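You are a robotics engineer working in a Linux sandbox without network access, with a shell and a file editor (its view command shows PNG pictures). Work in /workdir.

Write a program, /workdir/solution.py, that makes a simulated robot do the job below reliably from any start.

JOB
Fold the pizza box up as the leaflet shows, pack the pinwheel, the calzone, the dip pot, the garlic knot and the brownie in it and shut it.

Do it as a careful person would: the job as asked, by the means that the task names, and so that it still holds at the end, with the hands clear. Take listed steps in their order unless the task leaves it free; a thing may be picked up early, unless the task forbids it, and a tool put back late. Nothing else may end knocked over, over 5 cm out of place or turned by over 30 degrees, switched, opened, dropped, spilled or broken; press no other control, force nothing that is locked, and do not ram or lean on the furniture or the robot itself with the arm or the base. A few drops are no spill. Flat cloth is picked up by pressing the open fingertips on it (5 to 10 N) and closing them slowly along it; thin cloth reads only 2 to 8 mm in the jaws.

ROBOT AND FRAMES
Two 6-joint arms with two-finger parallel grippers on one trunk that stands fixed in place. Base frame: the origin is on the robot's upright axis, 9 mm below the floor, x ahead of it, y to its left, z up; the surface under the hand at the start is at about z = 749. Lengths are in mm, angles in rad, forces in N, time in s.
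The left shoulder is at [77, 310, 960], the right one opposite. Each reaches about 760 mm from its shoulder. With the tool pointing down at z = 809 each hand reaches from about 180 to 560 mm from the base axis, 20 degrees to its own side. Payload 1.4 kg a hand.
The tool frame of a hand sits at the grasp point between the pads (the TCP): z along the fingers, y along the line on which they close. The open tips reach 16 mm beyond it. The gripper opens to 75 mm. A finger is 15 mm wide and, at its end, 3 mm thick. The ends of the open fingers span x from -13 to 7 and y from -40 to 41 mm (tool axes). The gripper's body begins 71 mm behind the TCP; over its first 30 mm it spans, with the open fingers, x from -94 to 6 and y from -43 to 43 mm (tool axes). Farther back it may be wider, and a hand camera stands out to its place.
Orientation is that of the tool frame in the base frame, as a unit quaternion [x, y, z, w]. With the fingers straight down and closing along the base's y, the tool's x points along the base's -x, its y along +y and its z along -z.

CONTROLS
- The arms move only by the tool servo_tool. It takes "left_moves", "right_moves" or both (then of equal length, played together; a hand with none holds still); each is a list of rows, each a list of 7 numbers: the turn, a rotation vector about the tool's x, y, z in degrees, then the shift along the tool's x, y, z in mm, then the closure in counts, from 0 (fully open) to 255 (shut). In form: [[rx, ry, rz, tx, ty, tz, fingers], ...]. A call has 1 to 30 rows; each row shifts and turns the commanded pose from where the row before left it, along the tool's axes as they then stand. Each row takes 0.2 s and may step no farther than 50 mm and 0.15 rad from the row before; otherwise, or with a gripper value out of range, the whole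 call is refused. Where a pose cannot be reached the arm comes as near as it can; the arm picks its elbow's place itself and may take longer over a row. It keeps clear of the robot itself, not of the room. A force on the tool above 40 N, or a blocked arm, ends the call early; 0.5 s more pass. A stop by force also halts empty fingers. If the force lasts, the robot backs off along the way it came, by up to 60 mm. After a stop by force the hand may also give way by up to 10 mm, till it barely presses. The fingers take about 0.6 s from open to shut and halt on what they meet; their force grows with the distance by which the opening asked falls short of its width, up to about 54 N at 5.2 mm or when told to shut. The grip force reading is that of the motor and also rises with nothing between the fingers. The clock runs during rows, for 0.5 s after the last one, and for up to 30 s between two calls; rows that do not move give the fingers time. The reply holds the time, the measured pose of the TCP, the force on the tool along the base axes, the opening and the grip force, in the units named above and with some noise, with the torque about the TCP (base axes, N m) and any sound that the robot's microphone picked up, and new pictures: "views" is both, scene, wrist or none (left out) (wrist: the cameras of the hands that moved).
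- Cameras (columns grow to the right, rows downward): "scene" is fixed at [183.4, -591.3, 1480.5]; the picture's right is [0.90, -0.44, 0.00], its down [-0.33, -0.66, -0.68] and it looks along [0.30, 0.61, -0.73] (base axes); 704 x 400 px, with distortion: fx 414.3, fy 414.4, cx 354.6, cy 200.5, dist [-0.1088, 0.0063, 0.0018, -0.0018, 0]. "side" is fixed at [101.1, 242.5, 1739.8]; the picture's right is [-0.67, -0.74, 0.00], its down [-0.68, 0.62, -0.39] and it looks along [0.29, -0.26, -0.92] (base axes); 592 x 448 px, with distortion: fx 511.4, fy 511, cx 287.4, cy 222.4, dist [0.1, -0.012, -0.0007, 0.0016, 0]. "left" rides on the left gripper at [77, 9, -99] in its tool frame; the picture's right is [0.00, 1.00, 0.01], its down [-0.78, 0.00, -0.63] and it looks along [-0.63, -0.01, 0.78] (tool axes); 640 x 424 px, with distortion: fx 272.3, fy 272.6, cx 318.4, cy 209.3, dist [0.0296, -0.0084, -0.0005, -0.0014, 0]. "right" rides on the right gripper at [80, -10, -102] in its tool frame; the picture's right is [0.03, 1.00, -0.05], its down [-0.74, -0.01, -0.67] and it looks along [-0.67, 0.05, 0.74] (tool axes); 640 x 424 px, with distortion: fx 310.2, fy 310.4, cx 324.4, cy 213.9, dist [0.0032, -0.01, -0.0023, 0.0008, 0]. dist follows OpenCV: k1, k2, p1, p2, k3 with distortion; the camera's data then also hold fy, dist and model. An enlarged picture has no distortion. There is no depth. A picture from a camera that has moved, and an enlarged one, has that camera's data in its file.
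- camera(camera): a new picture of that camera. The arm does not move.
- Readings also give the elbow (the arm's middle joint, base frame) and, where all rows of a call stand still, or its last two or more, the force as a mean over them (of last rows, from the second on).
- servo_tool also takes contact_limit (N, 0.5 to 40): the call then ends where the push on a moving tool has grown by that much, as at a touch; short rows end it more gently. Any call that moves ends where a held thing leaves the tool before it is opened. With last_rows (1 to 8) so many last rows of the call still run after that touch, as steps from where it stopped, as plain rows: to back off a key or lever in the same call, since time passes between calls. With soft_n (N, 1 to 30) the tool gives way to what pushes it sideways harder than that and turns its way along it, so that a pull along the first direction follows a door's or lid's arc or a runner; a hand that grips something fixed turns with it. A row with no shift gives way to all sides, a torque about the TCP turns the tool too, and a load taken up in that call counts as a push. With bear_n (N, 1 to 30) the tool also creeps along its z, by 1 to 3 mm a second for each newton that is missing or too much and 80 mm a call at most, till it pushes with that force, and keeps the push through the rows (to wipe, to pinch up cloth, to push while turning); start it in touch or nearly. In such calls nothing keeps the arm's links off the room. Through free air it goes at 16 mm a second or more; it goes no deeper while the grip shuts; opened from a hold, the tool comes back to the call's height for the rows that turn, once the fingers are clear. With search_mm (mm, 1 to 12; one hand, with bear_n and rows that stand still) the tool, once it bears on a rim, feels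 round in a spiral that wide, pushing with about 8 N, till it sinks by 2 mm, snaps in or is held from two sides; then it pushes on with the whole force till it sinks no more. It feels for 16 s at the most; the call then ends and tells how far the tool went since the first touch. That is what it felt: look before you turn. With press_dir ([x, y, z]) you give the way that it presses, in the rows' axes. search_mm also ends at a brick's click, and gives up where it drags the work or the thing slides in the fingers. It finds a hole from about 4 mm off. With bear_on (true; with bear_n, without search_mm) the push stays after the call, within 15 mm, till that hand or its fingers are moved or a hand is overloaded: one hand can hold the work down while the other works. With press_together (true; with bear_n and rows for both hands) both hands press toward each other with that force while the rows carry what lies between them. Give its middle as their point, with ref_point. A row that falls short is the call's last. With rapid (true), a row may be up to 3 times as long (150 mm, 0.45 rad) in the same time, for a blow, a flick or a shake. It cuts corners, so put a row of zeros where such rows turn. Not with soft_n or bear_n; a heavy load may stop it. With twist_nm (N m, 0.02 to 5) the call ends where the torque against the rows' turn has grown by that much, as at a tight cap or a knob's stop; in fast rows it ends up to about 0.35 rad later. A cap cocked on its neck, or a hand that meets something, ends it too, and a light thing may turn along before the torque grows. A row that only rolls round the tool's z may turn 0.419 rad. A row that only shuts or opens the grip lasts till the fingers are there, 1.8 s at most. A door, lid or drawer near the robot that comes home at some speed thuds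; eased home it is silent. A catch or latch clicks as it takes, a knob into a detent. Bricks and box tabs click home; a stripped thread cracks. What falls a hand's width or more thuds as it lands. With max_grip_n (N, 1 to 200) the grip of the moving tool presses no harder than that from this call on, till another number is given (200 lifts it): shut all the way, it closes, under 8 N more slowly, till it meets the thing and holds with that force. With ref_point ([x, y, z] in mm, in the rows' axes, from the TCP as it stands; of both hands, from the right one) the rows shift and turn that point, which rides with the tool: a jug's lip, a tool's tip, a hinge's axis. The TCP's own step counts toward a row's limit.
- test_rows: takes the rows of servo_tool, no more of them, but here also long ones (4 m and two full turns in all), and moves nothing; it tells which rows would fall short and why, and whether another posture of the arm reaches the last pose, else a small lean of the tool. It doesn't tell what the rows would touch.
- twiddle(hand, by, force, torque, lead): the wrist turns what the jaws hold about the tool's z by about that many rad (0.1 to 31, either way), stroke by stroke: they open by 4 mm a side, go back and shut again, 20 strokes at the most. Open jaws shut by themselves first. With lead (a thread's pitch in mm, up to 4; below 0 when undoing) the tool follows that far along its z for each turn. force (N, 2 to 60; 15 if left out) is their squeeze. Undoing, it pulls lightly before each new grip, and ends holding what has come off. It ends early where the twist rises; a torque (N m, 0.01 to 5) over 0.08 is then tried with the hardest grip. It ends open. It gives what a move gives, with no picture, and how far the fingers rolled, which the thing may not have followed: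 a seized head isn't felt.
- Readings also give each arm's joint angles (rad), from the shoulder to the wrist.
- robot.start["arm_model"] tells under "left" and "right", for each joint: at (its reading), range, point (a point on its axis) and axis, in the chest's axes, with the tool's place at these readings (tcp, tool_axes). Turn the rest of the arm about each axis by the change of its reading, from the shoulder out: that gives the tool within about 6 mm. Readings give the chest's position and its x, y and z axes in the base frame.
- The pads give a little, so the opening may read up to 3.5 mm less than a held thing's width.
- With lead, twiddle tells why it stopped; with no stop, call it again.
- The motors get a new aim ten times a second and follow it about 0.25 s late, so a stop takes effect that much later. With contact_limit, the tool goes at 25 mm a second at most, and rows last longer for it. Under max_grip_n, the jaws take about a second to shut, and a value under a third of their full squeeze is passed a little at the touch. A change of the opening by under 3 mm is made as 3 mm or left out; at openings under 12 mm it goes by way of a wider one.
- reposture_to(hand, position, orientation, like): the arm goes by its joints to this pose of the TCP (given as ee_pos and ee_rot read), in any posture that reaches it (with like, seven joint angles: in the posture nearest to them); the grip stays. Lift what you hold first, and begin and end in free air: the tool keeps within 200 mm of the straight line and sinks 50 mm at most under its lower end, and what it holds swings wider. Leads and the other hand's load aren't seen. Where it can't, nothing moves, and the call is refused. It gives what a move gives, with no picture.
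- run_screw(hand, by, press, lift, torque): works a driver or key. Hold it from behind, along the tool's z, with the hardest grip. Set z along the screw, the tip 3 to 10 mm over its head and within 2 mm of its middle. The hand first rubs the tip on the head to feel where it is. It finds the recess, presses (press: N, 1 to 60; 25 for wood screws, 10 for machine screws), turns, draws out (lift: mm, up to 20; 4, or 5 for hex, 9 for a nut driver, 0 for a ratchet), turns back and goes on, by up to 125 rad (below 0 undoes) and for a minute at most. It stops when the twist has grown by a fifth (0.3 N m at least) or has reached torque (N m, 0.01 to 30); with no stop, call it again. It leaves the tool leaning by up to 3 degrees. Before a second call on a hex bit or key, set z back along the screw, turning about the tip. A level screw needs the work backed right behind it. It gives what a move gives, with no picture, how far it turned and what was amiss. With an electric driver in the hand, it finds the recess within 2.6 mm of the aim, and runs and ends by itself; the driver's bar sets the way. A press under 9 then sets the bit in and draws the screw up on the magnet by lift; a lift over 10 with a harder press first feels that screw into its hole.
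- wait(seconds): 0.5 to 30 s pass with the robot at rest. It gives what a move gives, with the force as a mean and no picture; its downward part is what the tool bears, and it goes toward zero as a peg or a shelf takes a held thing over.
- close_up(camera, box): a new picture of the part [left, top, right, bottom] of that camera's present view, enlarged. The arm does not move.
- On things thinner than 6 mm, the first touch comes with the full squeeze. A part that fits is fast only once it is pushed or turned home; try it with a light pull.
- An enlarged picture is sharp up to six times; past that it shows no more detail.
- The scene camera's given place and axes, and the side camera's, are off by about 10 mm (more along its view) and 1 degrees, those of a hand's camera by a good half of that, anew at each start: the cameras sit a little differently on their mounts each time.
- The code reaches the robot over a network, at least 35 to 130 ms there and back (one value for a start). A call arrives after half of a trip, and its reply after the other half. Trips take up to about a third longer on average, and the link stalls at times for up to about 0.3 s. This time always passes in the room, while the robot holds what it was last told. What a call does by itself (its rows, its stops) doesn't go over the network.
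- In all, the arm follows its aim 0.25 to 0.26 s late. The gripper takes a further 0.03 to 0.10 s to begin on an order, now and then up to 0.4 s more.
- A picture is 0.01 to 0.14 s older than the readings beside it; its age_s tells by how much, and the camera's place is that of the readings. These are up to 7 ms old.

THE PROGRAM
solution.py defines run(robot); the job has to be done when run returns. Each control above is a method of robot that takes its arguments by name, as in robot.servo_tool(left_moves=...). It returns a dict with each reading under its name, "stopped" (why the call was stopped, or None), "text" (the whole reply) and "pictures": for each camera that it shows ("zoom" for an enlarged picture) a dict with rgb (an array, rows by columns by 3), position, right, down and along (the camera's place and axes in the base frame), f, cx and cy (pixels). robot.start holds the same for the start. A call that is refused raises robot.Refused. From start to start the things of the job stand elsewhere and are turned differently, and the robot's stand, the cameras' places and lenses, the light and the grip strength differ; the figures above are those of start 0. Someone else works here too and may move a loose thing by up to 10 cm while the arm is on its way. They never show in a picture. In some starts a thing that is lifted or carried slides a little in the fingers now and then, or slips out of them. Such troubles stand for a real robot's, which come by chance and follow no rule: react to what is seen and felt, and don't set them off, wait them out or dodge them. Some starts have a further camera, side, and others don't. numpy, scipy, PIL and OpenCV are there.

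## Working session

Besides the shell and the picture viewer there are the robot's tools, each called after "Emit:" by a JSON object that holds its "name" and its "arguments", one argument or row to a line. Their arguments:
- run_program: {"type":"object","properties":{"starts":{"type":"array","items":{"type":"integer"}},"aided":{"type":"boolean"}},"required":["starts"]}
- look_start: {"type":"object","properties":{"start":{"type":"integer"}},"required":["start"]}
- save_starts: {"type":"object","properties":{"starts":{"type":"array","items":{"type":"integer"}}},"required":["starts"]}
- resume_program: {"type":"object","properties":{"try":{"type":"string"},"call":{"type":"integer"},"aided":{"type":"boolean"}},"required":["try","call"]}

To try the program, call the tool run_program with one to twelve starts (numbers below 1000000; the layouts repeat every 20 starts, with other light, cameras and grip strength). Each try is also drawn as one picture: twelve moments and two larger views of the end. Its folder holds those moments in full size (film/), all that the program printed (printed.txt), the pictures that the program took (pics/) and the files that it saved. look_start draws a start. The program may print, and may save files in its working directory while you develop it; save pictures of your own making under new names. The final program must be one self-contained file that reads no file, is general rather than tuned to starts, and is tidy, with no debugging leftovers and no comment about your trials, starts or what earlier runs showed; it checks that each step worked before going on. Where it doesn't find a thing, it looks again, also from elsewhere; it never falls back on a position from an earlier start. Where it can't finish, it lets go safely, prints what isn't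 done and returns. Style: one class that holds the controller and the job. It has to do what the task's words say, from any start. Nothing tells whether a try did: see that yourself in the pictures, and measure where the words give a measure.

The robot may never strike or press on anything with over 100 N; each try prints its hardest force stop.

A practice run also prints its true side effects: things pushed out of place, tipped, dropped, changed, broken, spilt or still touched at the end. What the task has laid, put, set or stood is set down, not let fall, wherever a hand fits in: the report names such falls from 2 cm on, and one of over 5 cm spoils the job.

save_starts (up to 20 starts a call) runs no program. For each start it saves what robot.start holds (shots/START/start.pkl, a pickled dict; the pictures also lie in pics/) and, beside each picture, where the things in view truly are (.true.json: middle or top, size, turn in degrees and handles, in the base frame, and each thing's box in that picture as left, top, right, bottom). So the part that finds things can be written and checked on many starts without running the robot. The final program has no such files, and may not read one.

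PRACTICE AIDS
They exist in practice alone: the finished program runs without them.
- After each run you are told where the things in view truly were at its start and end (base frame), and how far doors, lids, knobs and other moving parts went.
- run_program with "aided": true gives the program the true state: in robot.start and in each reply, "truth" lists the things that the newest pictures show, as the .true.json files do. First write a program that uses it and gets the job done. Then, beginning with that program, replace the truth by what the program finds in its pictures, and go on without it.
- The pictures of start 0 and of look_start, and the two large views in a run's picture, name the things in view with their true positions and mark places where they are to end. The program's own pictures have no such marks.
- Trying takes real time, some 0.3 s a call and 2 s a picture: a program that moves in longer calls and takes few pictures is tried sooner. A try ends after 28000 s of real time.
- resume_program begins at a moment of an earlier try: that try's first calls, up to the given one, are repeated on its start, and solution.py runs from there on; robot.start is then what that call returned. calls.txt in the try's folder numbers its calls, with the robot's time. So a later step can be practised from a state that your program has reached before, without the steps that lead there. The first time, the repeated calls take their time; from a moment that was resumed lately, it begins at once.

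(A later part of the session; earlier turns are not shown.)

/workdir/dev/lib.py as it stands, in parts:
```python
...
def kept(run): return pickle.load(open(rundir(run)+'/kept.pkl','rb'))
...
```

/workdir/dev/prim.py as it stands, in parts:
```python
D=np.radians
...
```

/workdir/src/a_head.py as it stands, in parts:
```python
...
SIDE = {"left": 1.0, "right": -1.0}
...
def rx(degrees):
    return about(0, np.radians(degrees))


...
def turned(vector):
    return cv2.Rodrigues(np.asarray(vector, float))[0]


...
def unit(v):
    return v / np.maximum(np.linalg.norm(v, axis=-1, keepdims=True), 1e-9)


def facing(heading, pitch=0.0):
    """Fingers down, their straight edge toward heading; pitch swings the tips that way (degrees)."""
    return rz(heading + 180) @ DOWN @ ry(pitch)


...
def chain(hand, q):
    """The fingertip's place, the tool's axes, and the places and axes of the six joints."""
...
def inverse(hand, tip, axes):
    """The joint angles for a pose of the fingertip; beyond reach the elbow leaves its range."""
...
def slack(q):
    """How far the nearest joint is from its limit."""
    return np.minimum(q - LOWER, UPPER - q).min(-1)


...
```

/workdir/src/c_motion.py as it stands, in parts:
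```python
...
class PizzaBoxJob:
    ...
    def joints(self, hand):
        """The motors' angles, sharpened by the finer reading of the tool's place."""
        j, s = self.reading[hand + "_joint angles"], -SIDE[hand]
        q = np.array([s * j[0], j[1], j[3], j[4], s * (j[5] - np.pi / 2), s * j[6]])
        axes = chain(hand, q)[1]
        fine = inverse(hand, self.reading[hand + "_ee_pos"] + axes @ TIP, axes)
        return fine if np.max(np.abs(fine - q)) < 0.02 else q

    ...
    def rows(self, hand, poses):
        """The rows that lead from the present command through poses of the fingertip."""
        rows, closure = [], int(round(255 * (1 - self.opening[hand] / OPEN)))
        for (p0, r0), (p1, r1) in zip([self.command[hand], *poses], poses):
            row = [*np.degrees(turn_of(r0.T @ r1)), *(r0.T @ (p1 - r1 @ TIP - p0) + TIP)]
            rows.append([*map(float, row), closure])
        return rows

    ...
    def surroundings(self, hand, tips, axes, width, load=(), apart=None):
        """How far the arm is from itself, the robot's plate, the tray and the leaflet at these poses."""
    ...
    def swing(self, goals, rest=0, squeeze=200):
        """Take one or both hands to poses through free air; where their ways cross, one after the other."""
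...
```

```bash
cd /workdir && cat build.py dev/devrun.py last.sh dev/ed.py dev/lib.py; ls dev runs | head -150; cat dev/x7.py dev/x8.py
```

```text
"""build.py EXP [RUN MARK]: dev build.  build.py final: the final program."""
import sys,glob,pickle,base64,zlib,re
src=''.join(open(f).read() for f in sorted(glob.glob('/workdir/src/*.py')))
if sys.argv[1]=='final':
    src=''.join(l for l in src.splitlines(True) if not re.match(r'\s*self\.(note|keep|mark|tr|shot)\(',l))
else:
    st=''
    if len(sys.argv)>2:
        d=glob.glob(f'/workdir/runs/{sys.argv[2]}*')[0]; k=pickle.load(open(d+'/kept.pkl','rb'))['mark '+sys.argv[3]]
        print('resume',d.split('/')[-1],'call',k['n']); st=base64.b64encode(zlib.compress(pickle.dumps(k))).decode()
    src+=f'\nSTATE={st!r}\n'+open('/workdir/dev/devrun.py').read()+open('/workdir/dev/prim.py').read()+open(f'/workdir/dev/{sys.argv[1]}.py').read()
compile(src,'solution.py','exec'); open('/workdir/solution.py','w').write(src)


LIMIT = 3
import pickle, time, base64, zlib, traceback, copy
np.set_printoptions(precision=1, suppress=True, linewidth=220)
TRUE = {'left side':'near side','right side':'far side','left front ear':'near front ear','right front ear':'far front ear','left back ear':'near back ear','right back ear':'far back ear','front wall':'front wall','wall top':'wall top','inner wall':'inner wall','back wall':'back wall','lid':'lid','left lid wing':'near wing','right lid wing':'far wing','lid flap':'flap'}
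def strip(o):
    if isinstance(o, dict): return {k: (np.zeros(v.shape[:2]+(0,), np.uint8) if k == 'rgb' else strip(v)) for k, v in o.items()}
    if isinstance(o, (list, tuple)): return type(o)(strip(v) for v in o)
    return copy.deepcopy(o)
def fmt(v):
    if isinstance(v, (float, np.floating)): return '%.2f' % v if abs(v) < 10 else '%.1f' % v
    if isinstance(v, dict): return '{' + ', '.join(f'{k}: {fmt(x)}' for k, x in v.items()) + '}'
    if isinstance(v, (list, tuple)): return '[' + ', '.join(fmt(x) for x in v) + ']'
    return str(v)
class Tap:
    def __init__(s, robot):
        s.r = robot; s.start = robot.start; s.Refused = robot.Refused; s.n = 0; s.log = []; s.truth = {}; s.job = None; s.said = {}
    def __getattr__(s, name):
        f = getattr(s.r, name)
        def g(**k):
            r = f(**k); s.n += 1
            if name == 'test_rows': return r
            for t in r.get('truth') or []: s.truth[t['name']] = {**t, 'n': s.n}
            s.log.append({**strip(r), 'n': s.n, 'call': name, 'state': s.job.state() if r.get('pictures') else None, 'cmd': dict(s.job.command)})
            extra = [l for l in r['text'].split('\n') if name == 'servo_tool' and not l.startswith(('clock', 'left_', 'right_', 'chest', 'left joints', 'right joints', 'stops so far'))]
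            if r.get('stopped') or extra: s.job.note('!!', str(r.get('stopped') or extra)[:110])
            return r
        return g
class Dev(PizzaBoxJob):
    def __init__(s, robot):
        t = Tap(robot); t.job = s; s.kept = {}; s.out = open('notes.txt', 'w')
        super().__init__(t)
        if STATE:
            st = pickle.loads(zlib.decompress(base64.b64decode(STATE))); t.n = st.pop('n'); s.__dict__.update(st)
    def state(s): return {**strip({k: v for k, v in s.__dict__.items() if k not in ('robot', 'kept', 'out')}), 'n': s.robot.n}
    def note(s, *a):
        print(f'[{s.robot.n} {s.reading["clock"]:.0f}s]', *map(fmt, a), file=s.out, flush=True)
        if a[0] in ('TROUBLE', 'AGAIN'):
            s.robot.troubles = s.robot.__dict__.get('troubles', 0) + 1
            if s.robot.troubles > LIMIT: raise RuntimeError('too many troubles')
    def keep(s, k, v): s.kept[k] = strip(v)
    def mark(s, k): s.kept['mark ' + k] = s.state(); s.note('MARK', k)
    def tr(s, tag='', pic=False):
        if pic: s.shot()
        if isinstance(tag, dict):
            h = tag['hand']; p, r = s.pose(h); e = s.local(p) - tag['stops'][-1][0]
            tag = '%s %s e%s r%s w%.1f g%.0f' % (h[0].upper(), np.int32(np.round(s.local(p))), np.int32(np.round(e)), np.int32(np.round(np.degrees(turn_of(s.along(np.eye(3)).T @ r @ tag['stops'][-1][1].T)))), s.width(h), s.reading[h + '_gripper_force'])
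            tag = re.sub(r'\[ +', '[', re.sub(' +', ' ', tag))
        T = s.robot.truth; n = s.robot.n; o = []
        if 'pizza box' in T:
            b = T['pizza box']; short = lambda k: ''.join(w[0] for w in k.split()) if k not in ('front wall', 'lid', 'flap') else k.split()[0]
            now = {short(v): T['pizza box ' + k]['now'] for k, v in TRUE.items() if 'pizza box ' + k in T and T['pizza box ' + k]['n'] == n}
            if b['n'] == n: now.update(X=b['centre'][0], Y=b['centre'][1], YAW=b['yaw'], TILT=b.get('tilt', 0))
                if abs(v - s.robot.said.get(k, 0)) > 1.01: s.robot.said[k] = v; o.append('%s=%.0f' % (k, v))
        s.note(tag, '|', *o)
    def track_box(s, views):
        truebox(s, False, len(views))
        if len(views) > 3: s.tr('seen')
    def true_food(s, k):
        t = s.robot.truth[k]; c = np.array(t['centre']) + s.off[:3]
        return np.array([c[0], c[1], t['foot_top_z'][0] + s.off[2], t['yaw'], t['size'][1] / np.ptp(FOOD[k][:, 1])])
    def spot(s, name, views):
        old = s.food[name]; s.food[name] = s.true_food(name); s.note('  spot', s.food[name][:3] - old[:3], s.robot.truth[name].get('tilt')); return True
    def search_food(s, views):
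        s.food = {k: s.true_food(k) for k in FOOD}; s.note('food', {k[:3]: np.int32(s.local(v[:3])) for k, v in s.food.items()})
    def shot(s, p=(0, 0, 20), w=420, cams=('scene', 'side')):
        for c in cams:
            v = s.fixed[c]; P = s.at(*p); (u, vv), _ = project(v, P); r = v['f'] * w / 2 / np.linalg.norm(P - v['position']); H, W = v['rgb'].shape[:2]
            s.robot.close_up(camera=c, box=[int(max(0, u - r)), int(max(0, vv - r * .7)), int(min(W, u + r)), int(min(H, vv + r * .7))])
def run(robot):
    j = Dev(robot)
    t0 = time.time()
    try: experiment(j)
    except Exception: j.note('\n'.join([l for l in traceback.format_exc().split('\n') if '^^' not in l and not l.startswith('  File')][-3:]))
    j.note('real', time.time() - t0, 'cpu', time.process_time())
    pickle.dump(j.robot.log, open('log.pkl', 'wb')); pickle.dump(j.kept, open('kept.pkl', 'wb'))
#!/bin/bash
# last.sh [run]: notes of a run (default newest)
d=$(ls -d /workdir/runs/$1/ 2>/dev/null | grep start || ls -d /workdir/runs/$1*/ | sort | tail -1); echo $d; cat $d/notes.txt | python3 -c "
import sys,re
o=''
for l in sys.stdin:
    m=re.search(r'insist \[(.*)\]',l)
    if m: o+=' '+','.join(m[1].split()) if ${I:-0} else ''
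    else: print(re.sub(r' \d+s\]',']',l.rstrip()).replace(' w75.0 g0','').replace('r[0 0 0] ','')[:${W:-150}],o); o=''
"
import glob
def sub(old,new,count=1):
    fs=[f for f in sorted(glob.glob('/workdir/src/*.py')) if old in open(f).read()]
    assert len(fs)==1,(old,fs); s=open(fs[0]).read(); assert count==0 or s.count(old)==count,(old,s.count(old)); open(fs[0],'w').write(s.replace(old,new))
def cut(a,b,new):
    fs=[f for f in sorted(glob.glob('/workdir/src/*.py')) if a in open(f).read()]
    assert len(fs)==1,(a,fs); s=open(fs[0]).read(); i=s.index(a); k=s.index(b,i+1) if b else len(s); open(fs[0],'w').write(s[:i]+new+s[k:])
import glob,pickle,json,os,sys
exec(''.join(open(f).read() for f in sorted(glob.glob('/workdir/src/*.py'))))
np.set_printoptions(precision=2,suppress=True,linewidth=200)
PizzaBoxJob.note=lambda s,*a:print(*a)
PizzaBoxJob.keep=PizzaBoxJob.mark=PizzaBoxJob.tr=lambda s,*a,**k:None
class Fake:
    def __init__(s,st): s.start=st
def from_start(n): return PizzaBoxJob(Fake(pickle.load(open(f'/workdir/shots/{n}/start.pkl','rb'))))
def true_start(n):
    return {t['name']:t for f in glob.glob(f'/workdir/shots/{n}/pics/*.true.json') for t in json.load(open(f))['things']}
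def rundir(run): return glob.glob(f'/workdir/runs/{run}*')[0]
def kept(run): return pickle.load(open(rundir(run)+'/kept.pkl','rb'))
def from_state(st):
    import copy
    j=PizzaBoxJob.__new__(PizzaBoxJob); j.__dict__.update(copy.deepcopy(st)); return j
def load(run):
    d=rundir(run); log=pickle.load(open(d+'/log.pkl','rb'))
    fs=[f for f in sorted(glob.glob(d+'/pics/*.png'),key=lambda f:int(os.path.basename(f).split('_')[0])) if '/000_' not in f][::-1]
    for e in log[::-1]:
        for k,p in (e.get('pictures') or {}).items():
            f=next(f for f in fs if f.endswith(k+'.png')); fs.remove(f)
            p['rgb']=cv2.imread(f)[:,:,::-1].copy(); p['file']=f
    return log
D=np.radians
def views_of(run,first=0,last=10**9):
    out=[]
    for e in load(run):
        if e.get('pictures') and first<=e['n']<=last:
            j=from_state(e['state']); k,p=next(iter(e['pictures'].items()))
            name=k if k!='zoom' else min(j.fixed,key=lambda c:np.linalg.norm(j.fixed[c]['position']-p['position']))
            class R:
                def camera(s,camera): return {'pictures':{camera:p}}
            j.robot=R(); out.append({**j.look(name),'n':e['n'],'truth':e.get('truth'),'job':j,'zoom':k=='zoom'})
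    return out
dev:
c1.py
c10.py
c11.py
c2.py
c3.py
c4.py
c5.py
c6.py
c7.py
c8.py
c9.py
cal004.pkl
ctl.py
devrun.py
e1.py
e2.py
e3.py
ed.py
fit0.py
fitself.py
hand.py
kin.py
layouts.py
lib.py
m1.py
mod0.py
old_press.py
p1.py
p2.py
p3.py
plan20.py
prim.py
s1.py
s2.py
s3.py
s4.py
selfcol.py
tl.py
tl2.py
util.py
x1.py
x2.py
x3.py
x4.py
x5.py
x6.py
x7.py
x8.py

runs:
002_start0
004_start7
005_start7
006_start7
007_start7
008_start4
009_start4
010_start4
011_start4
012_start4
013_start4
014_start4
015_start7
016_start7
017_start7
018_start7
019_start7
020_start7
021_start7
022_start7
023_start7
024_start7
025_start7
026_start7
027_start7
028_start7
029_start7
030_start7
031_start7
032_start7
033_start7
034_start7
035_start7
036_start7
037_start7
038_start7
039_start7
040_start7
041_start7
042_start7
043_start7
044_start10
044_start12
044_start9
045_start12
045_start17
046_start17
047_start17
048_start17
049_start17
050_start17
051_start17
052_start17
053_start17
054_start1
054_start10
054_start15
054_start2
054_start5
054_start8
def experiment(j):
    if not STATE: j.calibrate(); truebox(j); j.survey_table(); j.mark("cal")
    j.fold_sides(); j.fold_ears(); j.lock_front(); j.fold_lid(); j.pack(); j.shut()
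def experiment(j):
    j.food={}; j.pack(); j.shut()
```

```bash
cd /workdir && cat dev/prim.py; for s in 1 5; do W=130 ./last.sh 054_start$s; done
```

```text
D=np.radians
FOODS=('pinwheel','calzone','dip pot','garlic knot','brownie')
def from_truth(T,box,n):
    box=dict(box); got=[]
    for k,v in TRUE.items():
        t=T.get('pizza box '+k)
        if t and t['n']>=n: box[v]=t['now']; got.append((v,t['pivot']))
    b=T['pizza box']; free=[k for k in ('back wall','lid','near side','far side','front wall','wall top') if k not in dict(got)]
    def res(x):
        F=panel_frames({**box,**dict(zip([*PLACE,*free],x))}); w=1 if b['n']>=n else .01
        return np.concatenate([F[v][0]@[*PANELS[v][1],1.5]+F[v][1]-p for v,p in got]+[w*(x[:3]+[0,0,1.5]-b['centre']),[w*(x[3]-b['yaw'])],.02*(x[4:]-[box[k] for k in free])])
    box.update(zip([*PLACE,*free],least_squares(res,[*b['centre'],b['yaw'],*[box[k] for k in free]],loss='soft_l1').x)); return box
def truebox(j,look=True,k=4):
    if look: j.look(list(j.fixed)[-1])
    t=from_truth(j.robot.truth,j.box,j.robot.n-k+1)
    if not hasattr(j,'off'): j.off=np.array([j.box[k]-t[k] for k in PLACE]); j.note('off',j.off); j.z0=j.box['z']
    j.box.update(t); j.box.update(zip(PLACE,j.off+[t[k] for k in PLACE]),z=j.z0)
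/workdir/runs/054_start1/
[4] scene 1.00 1.00 [-0.3  0.5  1.3] 
[6] side 1.00 1.00 [-2.6 -1.1  0.8] 
[47] left 11 {0: [264.5 202.5], 1: [434.  170.8]} [0.2 1.5 1.1 1.4 1.1 0.8] [ 0.2 -0.  -0.3  0.1  0.  -0.1] 
[90] right 11 {0: [254.9 201.2], 1: [422.1 198.2]} [0.4 1.4 1.2 1.2 1.1 1. ] [-0.1 -0.1 -0.1 -0.1 -0.1 -0. ] 
[90] adjusted 0.76 [339.3, -171.3, 740.5, 4.99] 
[91] off [ 0.7 -2.2  1.   0.3] 
[99] tray [563.5 -41.6 740.5] 6.00 [ 48.5 216.5  30. ] leaflet 20.0 
[99] MARK cal 
[99] first far side 0.00 147 
[99] margins [-34.3, 13.5] 
[106] L [0 66 8] e[0 4 1] w74.6 g0 | X=339 Y=-169 YAW=5 
[108] R [119 -84 4] e[-1 -4 1] r[0 0 -1] | 
[110] R [118 -84 3] e[1 -4 0] r[0 0 -1] | 
[112] R [118 -83 4] e[1 -3 1] r[0 0 -1] w60.5 g17 | 
[114] R [111 -82 15] e[2 -2 -3] r[1 0 0] w42.8 g0 | fs=6 
[116] R [123 -77 52] e[12 3 6] r[0 -3 0] | 
[118] R [127 -55 57] e[8 -5 -2] r[-1 -2 0] | 
[120] R [100 -52 33] e[9 -2 -10] r[0 -2 0] w75.0 g1 | fs=36 X=337 
[122] R [112 -54 27] e[1 -4 1] r[0 -1 -1] | fs=13 
[124] R [94 -53 32] e[10 -3 -6] r[0 -2 0] | fs=43 
[134] R [48 -52 41] e[4 -1 2] r[0 -2 -1] | fs=105 
[156] R [27 -51 28] e[-1 -1 2] r[0 -4 -1] | fs=142 ffe=-17 fbe=-17 X=335 Y=-171 YAW=3 
[158] R [83 -53 99] e[2 -2 -3] | fs=84 ffe=-3 fbe=-3 
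[160] L [1 57 97] e[1 -5 3] r[-1 -1 0] | 
[168] seen | 
[168] MARK far side 
[168] first near side 0.00 147 
[168] margins [-25.2, -25.0] 
[168] move [ 335.7 -172.2  740.5    3.5] by [38.1 -9.   0.   6.9] 13.5 
[175] L [-5 192 5] e[-5 2 1] r[1 1 0] w0.0 g41 | 
[177] R [-4 -52 6] e[-4 -2 2] r[0 1 0] w0.0 g38 | 
[179]   slide {left: [-5.6  2.7 -0. ], right: [ 7.3  3.3 -0. ]} 
[181]   slide {left: [-4.4  3.4 -0. ], right: [ 7.5  4.1 -0. ]} 
[183]   slide {left: [-4.7  3.4 -0. ], right: [ 8.   4.2 -0. ]} 
[185]   slide {left: [-4.6  3.9 -0. ], right: [ 7.7  3.5 -0. ]} 
[187]   slide {left: [-5.3  3.6 -0. ], right: [ 8.  3. -0.]} 
[195] seen | X=364 Y=-179 YAW=6 
[195] margins [-33.8, 3.05] 
[195] move [ 364.6 -181.4  740.5    6.4] by [11.5 -3.4  0.  -0.7] 13.5 
[202] L [-1 195 5] e[-1 5 1] r[1 0 0] w0.0 g40 | 
[204] R [-2 -51 6] e[-2 -1 2] w0.0 g44 | 
[206]   slide {left: [ 3.1 -4.1 -0. ], right: [-0.9  2.7 -0. ]} 
[208]   slide {left: [ 3.4 -4.2 -0. ], right: [-1.6  3.2 -0. ]} 
[210]   slide {left: [ 3.  -4.3 -0. ], right: [-1.9  2.2 -0. ]} 
[212]   slide {left: [ 3.2 -4.4 -0. ], right: [-2.   2.2 -0. ]} 
[214]   slide {left: [ 3.3 -4.4 -0. ], right: [-2.   1.9 -0. ]} 
[222] seen | X=374 Y=-183 
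[222] margins [-33.8, 13.5] 
[229] L [-2 68 4] e[-2 6 -3] r[1 0 0] w74.8 g0 | 
[231] R [-124 -81 3] e[-4 -1 0] r[0 1 0] | 
[233] R [-124 -81 4] e[-7 -1 1] r[0 2 0] w74.5 g0 | 
[235] R [-116 -81 3] e[1 -1 1] w58.8 g17 | 
[237] R [-109 -81 13] e[0 -1 -5] w35.0 g0 | ns=10 
[239] R [-115 -82 44] e[-3 -2 -2] r[0 1 0] | 
[241] R [-123 -53 55] e[-4 -3 -4] r[-1 1 0] | 
[242] SHORT right hand would fall short: row 2, 3, 4, 5, 6 (row 2: the arm would meet the robot's body; short by 6.0 mm and 0.017  
[242] TROUBLE (row 2: the arm would meet the robot's body; short by 6.0 mm and 0.017 rad; another posture of the arm reaches the l 
[256] seen | 
[256] AGAIN near side 9.80 147 
[256] margins [6.87, 14.0] 
[263] L [-4 64 7] e[-4 2 0] w74.6 g0 | 
[265] R [-120 -53 56] e[-2 -2 -4] | 
[266] SHORT right hand would fall short: row 3, 4, 5, 6 (row 3: the arm would meet the robot's body; short by 7.0 mm and 0.0 rad;  
[266] TROUBLE (row 3: the arm would meet the robot's body; short by 7.0 mm and 0.0 rad; another posture of the arm reaches the las 
[280] seen | 
[280] AGAIN near side 9.80 147 
[280]     if s.robot.troubles > LIMIT: raise RuntimeError('too many troubles') 
RuntimeError: too many troubles 
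 
[280] real 483.9 cpu 35.5 
/workdir/runs/054_start5/
[4] scene 0.99 1.00 [-2.   0.8  1.9] 
[6] side 1.00 1.00 [-2.4 -0.5 -0.1] 
[47] left 12 {0: [257.5 196.8], 1: [408.5 196.8]} [0.2 1.5 0.8 1.4 1.1 0.7] [ 0.  -0.2 -0.3 -0.1  0.1 -0. ] 
[88] right 12 {0: [233.  223.8], 1: [375.2 234.8]} [0.3 1.5 1.  1.1 1.1 0.8] [ 0.  -0.2 -0.1 -0.2  0.   0. ] 
[88] adjusted 0.75 [318.9, -14.5, 742.9, 2.52] 
[89] off [-0.2 -1.4  1.4  0.2] 
[97] tray [546.5  30.5 742.9] 4.00 [ 47.5 210.5  30. ] leaflet 26.0 
[97] MARK cal 
[97] first far side 0.00 147 
[97] margins [8.05, 11.3] 
[104] L [-6 63 5] e[-6 1 -1] r[0 1 -1] w74.8 g0 | X=319 Y=-13 YAW=2 
[106] R [119 -82 4] e[-1 -2 1] w74.8 g0 | 
[108] R [118 -80 3] e[1 0 0] w74.8 g0 | 
[110] R [117 -80 3] e[0 0 1] w62.9 g15 | 
[112] R [114 -79 17] e[5 1 -1] r[1 0 1] w56.2 g7 | fs=32 
[114] R [120 -77 49] e[8 3 3] r[1 -2 0] w75.1 g0 | fs=11 
[116] R [126 -51 58] e[7 -1 -2] r[-1 -2 0] w75.1 g0 | 
[118] R [95 -52 39] e[4 -1 -5] w75.1 g0 | fs=46 
[120] R [113 -49 28] e[1 1 1] w75.1 g0 | fs=19 
[122] R [88 -52 33] e[4 -2 -5] r[0 -1 0] w75.1 g0 | fs=53 
[132] R [50 -50 42] e[6 0 3] r[0 -1 -1] w75.1 g0 | fs=104 
[154] R [26 -52 26] e[-2 -2 0] r[0 -4 -1] w75.1 g0 | fs=143 ffe=-18 fbe=-18 X=316 
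[156] R [84 -50 100] e[3 0 -2] w75.1 g0 | fs=85 ffe=-6 fbe=-6 
[158] L [1 57 97] e[1 -5 3] r[-1 -1 0] w75.1 g0 | 
[166] seen | 
[166] MARK far side 
[166] first near side 0.00 147 
[166] margins [-40.0, -39.8] 
[166] move [316.1 -14.9 742.9   1. ] by [ 57.4 -13.6   0.    8.9] 13.5 
[173] L [-1 192 5] e[-1 2 1] r[0 0 1] w0.0 g38 | 
[175] R [-4 -50 5] e[-4 0 1] w0.0 g40 | 
[177]   slide {left: [-6.6 -0.6 -0. ], right: [ 4.5  4.  -0. ]} 
[179]   slide {left: [-6.6 -0.4 -0. ], right: [ 5.1  4.  -0. ]} 
[181]   slide {left: [-6.6 -0.2 -0. ], right: [ 5.   3.9 -0. ]} 
[183]   slide {left: [-6.5  1.6 -0. ], right: [ 5.2  4.3 -0. ]} 
[185]   slide {left: [-5.8  4.6 -0. ], right: [ 5.2  4.5 -0. ]} 
[193] seen | X=360 Y=-27 YAW=5 
[193] margins [-7.45, -2.14] 
[193] move [359.8 -28.1 742.9   5.1] by [14.6  4.3  0.   4.7] 13.5 
[200] L [-1 192 5] e[-1 2 1] w0.0 g40 | 
[202] R [-3 -48 6] e[-3 2 2] w0.0 g39 | 
[204]   slide {left: [-0.9 -1.  -0. ], right: [20.9  6.  -0. ]} 
[206]   slide {left: [-0.1 -0.1 -0. ], right: [12.6  4.7 -0. ]} 
[208]   slide {left: [ 0.  -0.1 -0. ], right: [ 3.   2.4 -0. ]} 
[216] seen | X=362 
[216] margins [-6.18, -0.46] 
[216] move [361.4 -27.8 742.9   5.4] by [13.   0.4  0.   5. ] 13.5 
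[223] L [-1 190 5] e[-1 0 1] w0.0 g38 | 
[225] R [-1 -52 5] e[-1 -2 1] w0.0 g42 | 
[227]   slide {left: [-2.9 -1.7 -0. ], right: [10.4  3.7 -0. ]} 
[229]   slide {left: [-2.7 -1.8 -0. ], right: [11.3  4.  -0. ]} 
[231]   slide {left: [-1.8 -2.3 -0. ], right: [ 8.6  4.1 -0. ]} 
[233]   slide {left: [-0.4 -0.3 -0. ], right: [-3.5  3.  -0. ]} 
[241] seen | X=366 YAW=7 
[241] margins [-3.56, 4.02] 
[248] L [-1 61 7] e[-1 -1 0] w74.8 g0 | 
[250] R [-121 -81 5] e[-1 -1 1] w74.8 g0 | 
[252] R [-120 -81 3] e[-3 -1 1] r[-1 1 0] w74.5 g0 | 
[254] R [-116 -81 3] e[1 -1 0] w59.4 g15 | 
[256] !! stopped in row 6 (right hand): the arm was blocked (hand on something outside); the commanded pose is now the 
[256] TROUBLE stopped in row 6 (right hand): the arm was blocked (hand on something outside); the commanded pose is now the measur 
[257] SHORT left hand would fall short: row 1 (row 1: the arm would meet the other arm; short by 3.0 mm and 0.0 rad; no clear post 
[262] SHORT left hand would fall short: row 3, 4, 5, 6, 7, 8, 9, 10, 11, 12, 13 (row 3: the arm would meet the other arm; short by 
[268] seen | ns=7 Y=-25 
[268] AGAIN near side 7.00 147 
[268] margins [-3.50, 4.56] 
[268] move [365.8 -26.6 742.9   7.1] by [ 7.6 -0.7  0.   3. ] 13.5 
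[275] L [-6 196 5] e[-6 6 1] r[1 1 0] w0.0 g42 | 
[277] R [-3 -53 6] e[-3 -3 2] r[-1 -2 0] w0.0 g42 | 
[279]   slide {left: [ 4.5 -6.6 -0. ], right: [ 1.2  6.8 -0. ]} 
[281]   slide {left: [ 4.1 -6.8 -0. ], right: [ 1.4  6.3 -0. ]} 
[283]   slide {left: [ 4.2 -7.  -0. ], right: [ 2.   5.6 -0. ]} 
[285]   slide {left: [ 4.5 -7.1 -0. ], right: [ 1.8  6.2 -0. ]} 
[287]   slide {left: [ 4.6 -7.3 -0. ], right: [ 1.5  6.6 -0. ]} 
[295] seen | 
[295] margins [-2.93, 5.55] 
[302] L [-8 71 3] e[-8 9 -4] r[2 1 -1] w74.5 g0 | 
[304] R [-123 -82 5] e[-3 -2 2] r[-1 -2 -1] w74.8 g0 | X=368 
[306] R [-123 -82 2] e[-6 -2 0] w74.8 g0 | 
[308] R [-121 -82 2] e[-4 -2 0] r[0 -1 0] w61.0 g8 | Y=-27 
[310] R [-119 -84 15] e[-10 -4 -3] r[-1 0 -1] w48.3 g8 | ns=29 
[312] R [-114 -82 48] e[-2 -2 2] r[0 -2 0] w74.8 g0 | ns=6 
[314] R [-126 -57 56] e[-7 -7 -3] r[-2 -1 0] w74.8 g0 | 
[315] SHORT right hand would fall short: row 1, 3, 4, 5, 6 (row 1: the arm would meet the robot's body; short by 16.0 mm and 0.035 
[315] TROUBLE (row 1: the arm would meet the robot's body; short by 16.0 mm and 0.035 rad; another posture of the arm reaches the  
[329] seen | 
[329] AGAIN near side 6.40 147 
[329]     if s.robot.troubles > LIMIT: raise RuntimeError('too many troubles') 
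RuntimeError: too many troubles 
 
[329] real 553.1 cpu 49.9 
```

```bash
cd /workdir && grep -h "SHORT" runs/054_*/notes.txt | sed -e 's/would fall short//' -e 's/another posture[^{]*//' -e 's/no clear post[^{]*//' | cut -c1-260; cat dev/fitself.py dev/selfcol.py dev/hand.py | head -120
```

```text
[242 302s] SHORT right hand : row 2, 3, 4, 5, 6 (row 2: the arm would meet the robot's body; short by 6.0 mm and 0.017 rad; {right: [  8.2 -11.9 165.1  10.6 -22.3 -87.7]}
[266 325s] SHORT right hand : row 3, 4, 5, 6 (row 3: the arm would meet the robot's body; short by 7.0 mm and 0.0 rad; {right: [  7.6  -9.3 166.    6.9 -21.9 -87.5]}
[294 363s] SHORT right hand : row 3, 4, 5, 6 (row 3: the arm would meet the robot's body; short by 6.0 mm and 0.0 rad; {right: [ 41.6  -6.3 163.4  -7.9  -8.1 -48.3]}
[143 197s] SHORT right hand : row 4 (row 4: the arm would meet the robot's body; short by 3.0 mm and 0.0 rad; {right: [ 46.1  22.2 135.7  14.9 -16.8 -20.1]}
[171 237s] SHORT right hand : row 6, 7, 8, 9, 10 (row 6: the arm would meet the robot's body; short by 9.0 mm and 0.0 rad; {right: [ 56.5  27.5 122.   19.8   7.4  37.6]}
[193 259s] SHORT right hand : row 6, 7, 8, 9, 10 (row 6: the arm would meet the robot's body; short by 9.0 mm and 0.0 rad; {right: [ 56.5  27.5 121.9  19.8   7.5  37.6]}
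[35 46s] SHORT left hand : row 5, 6, 7, 8, 9, 14, 16, 17 (row 5: joint 4 at its end (1 is at the shoulder); short by 12.0 mm and 0.14 rad; no clear p {left: [-30.1  -5.7 134.8  42.   21.3  64.4]}
[257 309s] SHORT left hand : row 1 (row 1: the arm would meet the other arm; short by 3.0 mm and 0.0 rad; {left: [-35.7  31.9 120.3   2.8  24.   44.8]}
[262 312s] SHORT left hand : row 3, 4, 5, 6, 7, 8, 9, 10, 11, 12, 13 (row 3: the arm would meet the other arm; short by 20.0 mm and 0.105 rad; another  {left: [-40.9  16.5 123.   18.4  11.3  59.1]}
[315 372s] SHORT right hand : row 1, 3, 4, 5, 6 (row 1: the arm would meet the robot's body; short by 16.0 mm and 0.035 rad; {right: [ 51.7  -0.7 153.7  -1.3  -6.1 -44.9]}
[141 189s] SHORT right hand : row 3 (row 3: the arm would meet the robot's body; short by 3.0 mm and 0.017 rad; {right: [  2.6  14.8 147.5  31.  -24.9 -73.5]}
[158 206s] SHORT right hand : row 5, 6, 7 (row 5: the arm would meet the robot's body; short by 10.0 mm and 0.017 rad; {right: [ 13.9 -15.3 143.3  42.3  -6.4  -6.3], left: [-72.7  18.8  89.   67.7 -11.9  82.2]}
[167 213s] SHORT left hand : row 5, 6, 7 (row 5: the arm would meet the robot's body; short by 13.0 mm and 0.035 rad; {right: [  2.6 -17.5 124.6  69.  -12.3 -37.9], left: [-98.4  10.3 102.7  64.2 -31.8  72.8]}
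exec(open('/workdir/dev/selfcol.py').read().split("if __name__")[0])
def rod(a,b,r,n,r1=None): return np.linspace([*a,r],[*b,r if r1 is None else r1],n)
P0=dict(fy=14,fz=-60,fx0=-3,fx1=-84,by=30,bz=-82,mr=29,sz=-100,cx=88,cz=-115,cr=16,wl=70,wr=33,jr=35,px=156,pz=852,pl=790)
def balls(hand,q,p,width=75):
    f=np.concatenate([rod((5,1,14),(-1,10,-48),2,8,8),rod((-2,1,14),(-38,7,-30),2,7,7),rod((-48,8,-37),(-84,11,-54),7,4,8),rod((p['fx0'],p['fy'],p['fz']),(p['fx1'],p['fy'],p['fz']),10,7)])+[0,width/2,0,0]
    b=np.concatenate([f,f*[1,-1,1,1],*[rod((x,-p['by'],p['bz']),(x,p['by'],p['bz']),12,4) for x in (-82,-44,-6)],rod((-44,0,-110),(-44,0,-150),p['mr'],3),rod((0,0,p['sz']),(75,0,p['cz']),7,7),rod((p['cx'],0,p['cz']),(0,0,0),p['cr'],1)])-[*TIP,0]
    tip,r,P,A=chain(hand,q); b[:,:3]=tip+b[:,:3]@r.T
    return np.concatenate([b,rod(P[4],P[4]-p['wl']*A[4],p['wr'],4),rod(P[3],P[2],p['jr'],8,30)])
def plate(b,x):
    d=np.stack([b[:,0]-x['px'],np.abs(b[:,1])-440,np.maximum(b[:,2]-x['pz'],x['pl']-b[:,2])],1)
    return np.linalg.norm(np.maximum(d,0),axis=1)+np.minimum(d.max(1),0)-b[:,3]
QB=[inverse('right',p,R) for p,R,o,s in B]; QA=[(inverse('right',p,R),inverse('left',*o)) for p,R,o,s in A]
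def res(x,show=False):
    p=dict(zip(P0,x)); r=[]; w=[]
    for q in QB: d=plate(balls('right',q,p),p); r.append(d.min()); w.append(int(d.argmin()))
    for q,ql in QA:
        a=balls('right',q,p); b=balls('left',ql,p); d=np.linalg.norm(a[:,None,:3]-b[:,:3],axis=2)-a[:,3:]-b[:,3]; r.append(d.min()); w.append(tuple(map(int,np.unravel_index(d.argmin(),d.shape))))
    if show: print([(k,int(v)) for k,v in zip(w,r) if abs(v)>8],np.std(r[:len(QB)]),np.std(r[len(QB):]),len(a))
    return np.r_[r,(x-list(P0.values()))/2]
f=least_squares(res,np.array(list(P0.values()),float),loss='soft_l1',f_scale=4,diff_step=1e-3); print(dict(zip(P0,f.x.round().tolist()))); res(f.x,True)
exec(open('/workdir/dev/lib.py').read())
import re,collections
D=kept('014')['D']; B=[]; A=[]; c=collections.Counter()
for h,p,R,d,o,t in D:
    m=re.search(r'right hand would fall short.*?\(row (\d+): (.*?); short by ([\d.]+) mm and ([\d.]+)',t)
    l='left hand' in t
    c[(bool(o),l,m and m[2],m and int(m[1])>2)]+=1
    if m and int(m[1])>2 and not l:
        e=(p+d*(int(m[1])-2.5),R,o,float(m[3]))
        if 'body' in m[2]: B.append(e)
        elif 'other' in m[2] and o: A.append(e)
if __name__=='__main__':
    for k,v in c.items(): print(k,v)
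    for p,R,o,s in sorted(B,key=lambda e:e[0][1])[::2]:
        q=inverse('right',p,R); P=chain('right',q)[2]
        np.set_printoptions(precision=0)
        print(p,'cam',p+R@[88,0,-130],'body',p+R@[-45,0,-100],'wrist',P[4],'j4',P[3], '%.2f'%abs(R[0,1]))
def rod(a,b,r,r1=None):
    r1=r if r1 is None else r1
    n=int(np.linalg.norm(np.subtract(b,a))/max(0.8*min(r,r1),5))+2
    return np.linspace([*a,r],[*b,r1],n)
def finger_balls():
    return np.concatenate([rod((5,1,14),(-1,12,-50),2,8),rod((-2,1,14),(-40,9,-32),2,8),rod((-40,9,-32),(-84,14,-56),8,10),
        rod((-3,18,-60),(-84,18,-60),10),rod((0,2,5),(-30,14,-45),3,12)])
FB=finger_balls()
def hand_balls(width,p=None):
    f=FB+[0,width/2,0,0]
    return np.concatenate([f,f*[1,-1,1,1],*[rod((x,-32,-82),(x,32,-82),12) for x in (-82,-44,-6)],rod((-44,0,-105),(-44,0,-166),36),
        rod((0,0,-120),(80,0,-115),6),rod((88,0,-115),(88,0,-115),17)[:1]])-[*TIP,0]
def arm_balls(hand,q,width=75,motor=(60,32)):
    tip,r,P,A=chain(hand,q); b=hand_balls(width); b[:,:3]=tip+b[:,:3]@r.T
    return np.concatenate([b,rod(P[4],P[4]-motor[0]*A[4],motor[1]),rod(P[3]-15*A[3],P[3]+15*A[3],36),rod(P[3],P[2],30)])
```

```bash
cd /workdir && cat > dev/x9.py <<'E'
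def experiment(j):
    rnd=np.random.default_rng(int(abs(j.reading['right_ee_pos'][1])*10)); D=[]
    j.box.update(x=2000.,z=700.)
    j.swing({h:(np.array([200,600*SIDE[h],1000.]),facing(180+60*SIDE[h])) for h in SIDE})
    u=rnd.uniform
    while len(D)<900:
        hand=('left','right')[len(D)%2]
        p=u([130,-450,738],[380,200,800 if u()<.7 else 1000])*[1,-SIDE[hand],1]
        R=facing(u(0,360),u(-45,20))@rx(u(-40,40))
        d=unit(rnd.normal(0,1,3)*[1,1,.4]-[1.2,0,0]); w=rnd.normal(0,.006,3)
        k=np.arange(-20,4)
        P=p+4*k[:,None]*d; RR=np.array([turned(w*i)@R for i in k]); q=inverse(hand,P,RR)
        if slack(q).min()<0.04 or P[:,2].min()<730: continue
        g=j.surroundings(hand,P,RR,75)
        if g[0]<25 or g[-1]>35 or q[0,2]>2.6: continue
        way=[chain(hand,x)[:2] for x in np.linspace(j.joints(hand),q[0],7)[1:-1]]
        way=[(a+[60*s,0,80*s],b) for (a,b),s in zip(way,(.5,.8,1,1,.7))]+list(zip(P,RR))
        try: t=j.robot.test_rows(**{hand+'_moves':j.rows(hand,way)})['text']
        except j.robot.Refused as e: t='refused '+str(e)
        D.append((hand,P,RR,t))
    j.kept['D']=D
E
python3 build.py x9
```

```text
(no output)
```

Emit:
{"name": "run_program", "arguments": {
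  "starts": [0,1,2],
  "aided": true
}}

```text
start 0: the program ran to its end; ended at 69 s after 902 calls; force stops 0; side effects: none; picture: runs/055_start0/film.png
truly, at the start (base frame, mm): pizza box middle [368.0, -115.0, 750.0], turned 14.0 degrees; pinwheel middle [584.0, 22.0, 762.0], turned -78.0 degrees; pizza box inside top [367.0, -113.0, 752.0], turned 14.0 degrees; calzone middle [562.0, 102.0, 765.0], turned -93.0 degrees; dip pot middle [540.0, 186.0, 763.0], turned 161.0 degrees; garlic knot middle [577.0, -154.0, 764.0], turned -28.0 degrees; brownie middle [578.0, -53.0, 764.0], turned 168.0 degrees; pizza box left side middle [249.0, -145.0, 750.0], turned to 0.0 degrees (shut 90.0, open 0.0); pizza box back wall middle [336.0, 9.0, 750.0], turned to -0.0 degrees (shut 90.0, open 0.0); pizza box left back ear middle [218.0, -22.0, 750.0], turned to 0.0 degrees (shut 90.0, open 0.0); pizza box front wall middle [400.0, -238.0, 750.0], turned to -0.0 degrees (shut 90.0, open 0.0); pizza box left front ear middle [281.0, -269.0, 750.0], turned to -0.0 degrees (shut 90.0, open 0.0); pizza box wall top middle [407.0, -266.0, 750.0], turned to -0.0 degrees (shut 90.0, open 0.0); pizza box right side middle [486.0, -84.0, 750.0], turned to 0.0 degrees (shut 90.0, open 0.0); pizza box inner wall middle [414.0, -293.0, 750.0], turned to 0.0 degrees (shut 90.0, open 0.0); pizza box right back ear middle [454.0, 39.0, 750.0], turned to 0.0 degrees (shut 90.0, open 0.0)
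truly, at the end (base frame, mm): pizza box middle [368.0, -115.0, 750.0], turned 14.0 degrees; pinwheel middle [584.0, 22.0, 762.0], turned -78.0 degrees; pizza box inside top [367.0, -113.0, 752.0], turned 14.0 degrees; calzone middle [562.0, 102.0, 765.0], turned -93.0 degrees; dip pot middle [540.0, 186.0, 763.0], turned 161.0 degrees; garlic knot middle [577.0, -154.0, 764.0], turned -28.0 degrees; brownie middle [578.0, -53.0, 764.0], turned 168.0 degrees; pizza box left front ear middle [281.0, -269.0, 750.0], turned to -0.0 degrees (shut 90.0, open 0.0)
truly, parts that move: pizza box left side turns from 90 (shut) to 0 (open) degrees: 0 at the start, 0 to 0 on the way, 0 at the end; pizza box back wall turns from 90 (shut) to 0 (open) degrees: -0 at the start, -0 to -0 on the way, -0 at the end; pizza box left back ear turns from 90 (shut) to 0 (open) degrees: 0 at the start, 0 to 0 on the way, 0 at the end; pizza box front wall turns from 90 (shut) to 0 (open) degrees: -0 at the start, -0 to -0 on the way, -0 at the end; pizza box left front ear turns from 90 (shut) to 0 (open) degrees: -0 at the start, -0 to -0 on the way, -0 at the end; pizza box wall top turns from 90 (shut) to 0 (open) degrees: -0 at the start, -0 to -0 on the way, -0 at the end; pizza box right side turns from 90 (shut) to 0 (open) degrees: 0 at the start, 0 to 0 on the way, 0 at the end; pizza box inner wall turns from 90 (shut) to 0 (open) degrees: 0 at the start, 0 to 0 on the way, 0 at the end

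start 1: the program ran to its end; ended at 91 s after 902 calls; force stops 0; side effects: none; picture: runs/055_start1/film.png
truly, at the start (base frame, mm): pizza box middle [339.0, -169.0, 741.0], turned 5.0 degrees; pinwheel middle [559.0, -52.0, 753.0], turned 37.0 degrees; pizza box inside top [338.0, -168.0, 742.0], turned 5.0 degrees; calzone middle [573.0, 32.0, 755.0], turned -120.0 degrees; dip pot middle [563.0, 113.0, 754.0], turned 114.0 degrees; garlic knot middle [559.0, -190.0, 754.0], turned 51.0 degrees; brownie middle [584.0, -114.0, 753.0], turned -158.0 degrees; pizza box front wall middle [349.0, -296.0, 741.0], turned to -0.0 degrees (shut 90.0, open 0.0); pizza box wall top middle [351.0, -325.0, 741.0], turned to -0.0 degrees (shut 90.0, open 0.0); pizza box left side middle [217.0, -179.0, 741.0], turned to 0.0 degrees (shut 90.0, open 0.0); pizza box left front ear middle [227.0, -306.0, 741.0], turned to -0.0 degrees (shut 90.0, open 0.0); pizza box inner wall middle [354.0, -353.0, 741.0], turned to 0.0 degrees (shut 90.0, open 0.0); pizza box right side middle [460.0, -159.0, 741.0], turned to 0.0 degrees (shut 90.0, open 0.0); pizza box right front ear middle [471.0, -286.0, 741.0], turned to -0.0 degrees (shut 90.0, open 0.0); pizza box back wall middle [328.0, -42.0, 741.0], turned to -0.0 degrees (shut 90.0, open 0.0); pizza box left back ear middle [207.0, -53.0, 741.0], turned to 0.0 degrees (shut 90.0, open 0.0)
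truly, at the end (base frame, mm): pizza box middle [339.0, -169.0, 741.0], turned 5.0 degrees; pinwheel middle [559.0, -52.0, 753.0], turned 37.0 degrees; pizza box inside top [338.0, -168.0, 742.0], turned 5.0 degrees; calzone middle [573.0, 32.0, 755.0], turned -120.0 degrees; dip pot middle [563.0, 113.0, 754.0], turned 114.0 degrees; garlic knot middle [559.0, -190.0, 754.0], turned 51.0 degrees; brownie middle [584.0, -114.0, 753.0], turned -158.0 degrees; pizza box inner wall middle [354.0, -353.0, 741.0], turned to 0.0 degrees (shut 90.0, open 0.0); pizza box left front ear middle [227.0, -306.0, 741.0], turned to -0.0 degrees (shut 90.0, open 0.0); pizza box wall top middle [351.0, -325.0, 741.0], turned to -0.0 degrees (shut 90.0, open 0.0); pizza box front wall middle [349.0, -296.0, 741.0], turned to -0.0 degrees (shut 90.0, open 0.0)
truly, parts that move: pizza box front wall turns from 90 (shut) to 0 (open) degrees: -0 at the start, -0 to -0 on the way, -0 at the end; pizza box wall top turns from 90 (shut) to 0 (open) degrees: -0 at the start, -0 to -0 on the way, -0 at the end; pizza box left side turns from 90 (shut) to 0 (open) degrees: 0 at the start, 0 to 0 on the way, 0 at the end; pizza box left front ear turns from 90 (shut) to 0 (open) degrees: -0 at the start, -0 to -0 on the way, -0 at the end; pizza box inner wall turns from 90 (shut) to 0 (open) degrees: 0 at the start, 0 to 0 on the way, 0 at the end; pizza box right side turns from 90 (shut) to 0 (open) degrees: 0 at the start, 0 to 0 on the way, 0 at the end; pizza box right front ear turns from 90 (shut) to 0 (open) degrees: -0 at the start, -0 to -0 on the way, -0 at the end; pizza box back wall turns from 90 (shut) to 0 (open) degrees: -0 at the start, -0 to -0 on the way, -0 at the end

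start 2: the program ran to its end; ended at 59 s after 902 calls; force stops 0; side effects: none; picture: runs/055_start2/film.png
truly, at the start (base frame, mm): pizza box middle [340.0, 48.0, 750.0], turned 16.0 degrees; pinwheel middle [560.0, 58.0, 761.0], turned -17.0 degrees; pizza box inside top [340.0, 49.0, 751.0], turned 16.0 degrees; calzone middle [542.0, 135.0, 764.0], turned -107.0 degrees; dip pot middle [534.0, 264.0, 763.0], turned 129.0 degrees; garlic knot middle [565.0, -23.0, 765.0], turned 177.0 degrees; brownie middle [568.0, -94.0, 763.0], turned 126.0 degrees; pizza box left front ear middle [257.0, -108.0, 750.0], turned to -0.0 degrees (shut 90.0, open 0.0); pizza box left side middle [223.0, 15.0, 750.0], turned to 0.0 degrees (shut 90.0, open 0.0); pizza box front wall middle [374.0, -75.0, 750.0], turned to -0.0 degrees (shut 90.0, open 0.0); pizza box wall top middle [382.0, -103.0, 750.0], turned to -0.0 degrees (shut 90.0, open 0.0); pizza box back wall middle [306.0, 170.0, 750.0], turned to -0.0 degrees (shut 90.0, open 0.0); pizza box inner wall middle [390.0, -130.0, 750.0], turned to 0.0 degrees (shut 90.0, open 0.0); pizza box left back ear middle [189.0, 137.0, 750.0], turned to 0.0 degrees (shut 90.0, open 0.0); pizza box lid middle [273.0, 288.0, 750.0], turned to 0.0 degrees (shut 90.0, open 0.0); pizza box right back ear middle [424.0, 203.0, 750.0], turned to 0.0 degrees (shut 90.0, open 0.0)
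truly, at the end (base frame, mm): pizza box middle [340.0, 48.0, 750.0], turned 16.0 degrees; pinwheel middle [560.0, 58.0, 761.0], turned -17.0 degrees; pizza box inside top [340.0, 49.0, 751.0], turned 16.0 degrees; calzone middle [542.0, 135.0, 764.0], turned -107.0 degrees; dip pot middle [534.0, 264.0, 763.0], turned 129.0 degrees; garlic knot middle [565.0, -23.0, 765.0], turned 177.0 degrees; brownie middle [568.0, -94.0, 763.0], turned 126.0 degrees; pizza box lid flap middle [242.0, 401.0, 750.0], turned to 0.0 degrees (shut 90.0, open 0.0); pizza box lid middle [273.0, 288.0, 750.0], turned to 0.0 degrees (shut 90.0, open 0.0); pizza box right lid wing middle [380.0, 321.0, 750.0], turned to 0.0 degrees (shut 90.0, open 0.0); pizza box left lid wing middle [164.0, 261.0, 750.0], turned to 0.0 degrees (shut 90.0, open 0.0)
truly, parts that move: pizza box left front ear turns from 90 (shut) to 0 (open) degrees: -0 at the start, -0 to -0 on the way, -0 at the end; pizza box left side turns from 90 (shut) to 0 (open) degrees: 0 at the start, 0 to 0 on the way, 0 at the end; pizza box front wall turns from 90 (shut) to 0 (open) degrees: -0 at the start, -0 to -0 on the way, -0 at the end; pizza box wall top turns from 90 (shut) to 0 (open) degrees: -0 at the start, -0 to -0 on the way, -0 at the end; pizza box back wall turns from 90 (shut) to 0 (open) degrees: -0 at the start, -0 to -0 on the way, -0 at the end; pizza box inner wall turns from 90 (shut) to 0 (open) degrees: 0 at the start, 0 to 0 on the way, 0 at the end; pizza box left back ear turns from 90 (shut) to 0 (open) degrees: 0 at the start, 0 to 0 on the way, 0 at the end; pizza box lid turns from 90 (shut) to 0 (open) degrees: 0 at the start, 0 to 0 on the way, 0 at the end
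```

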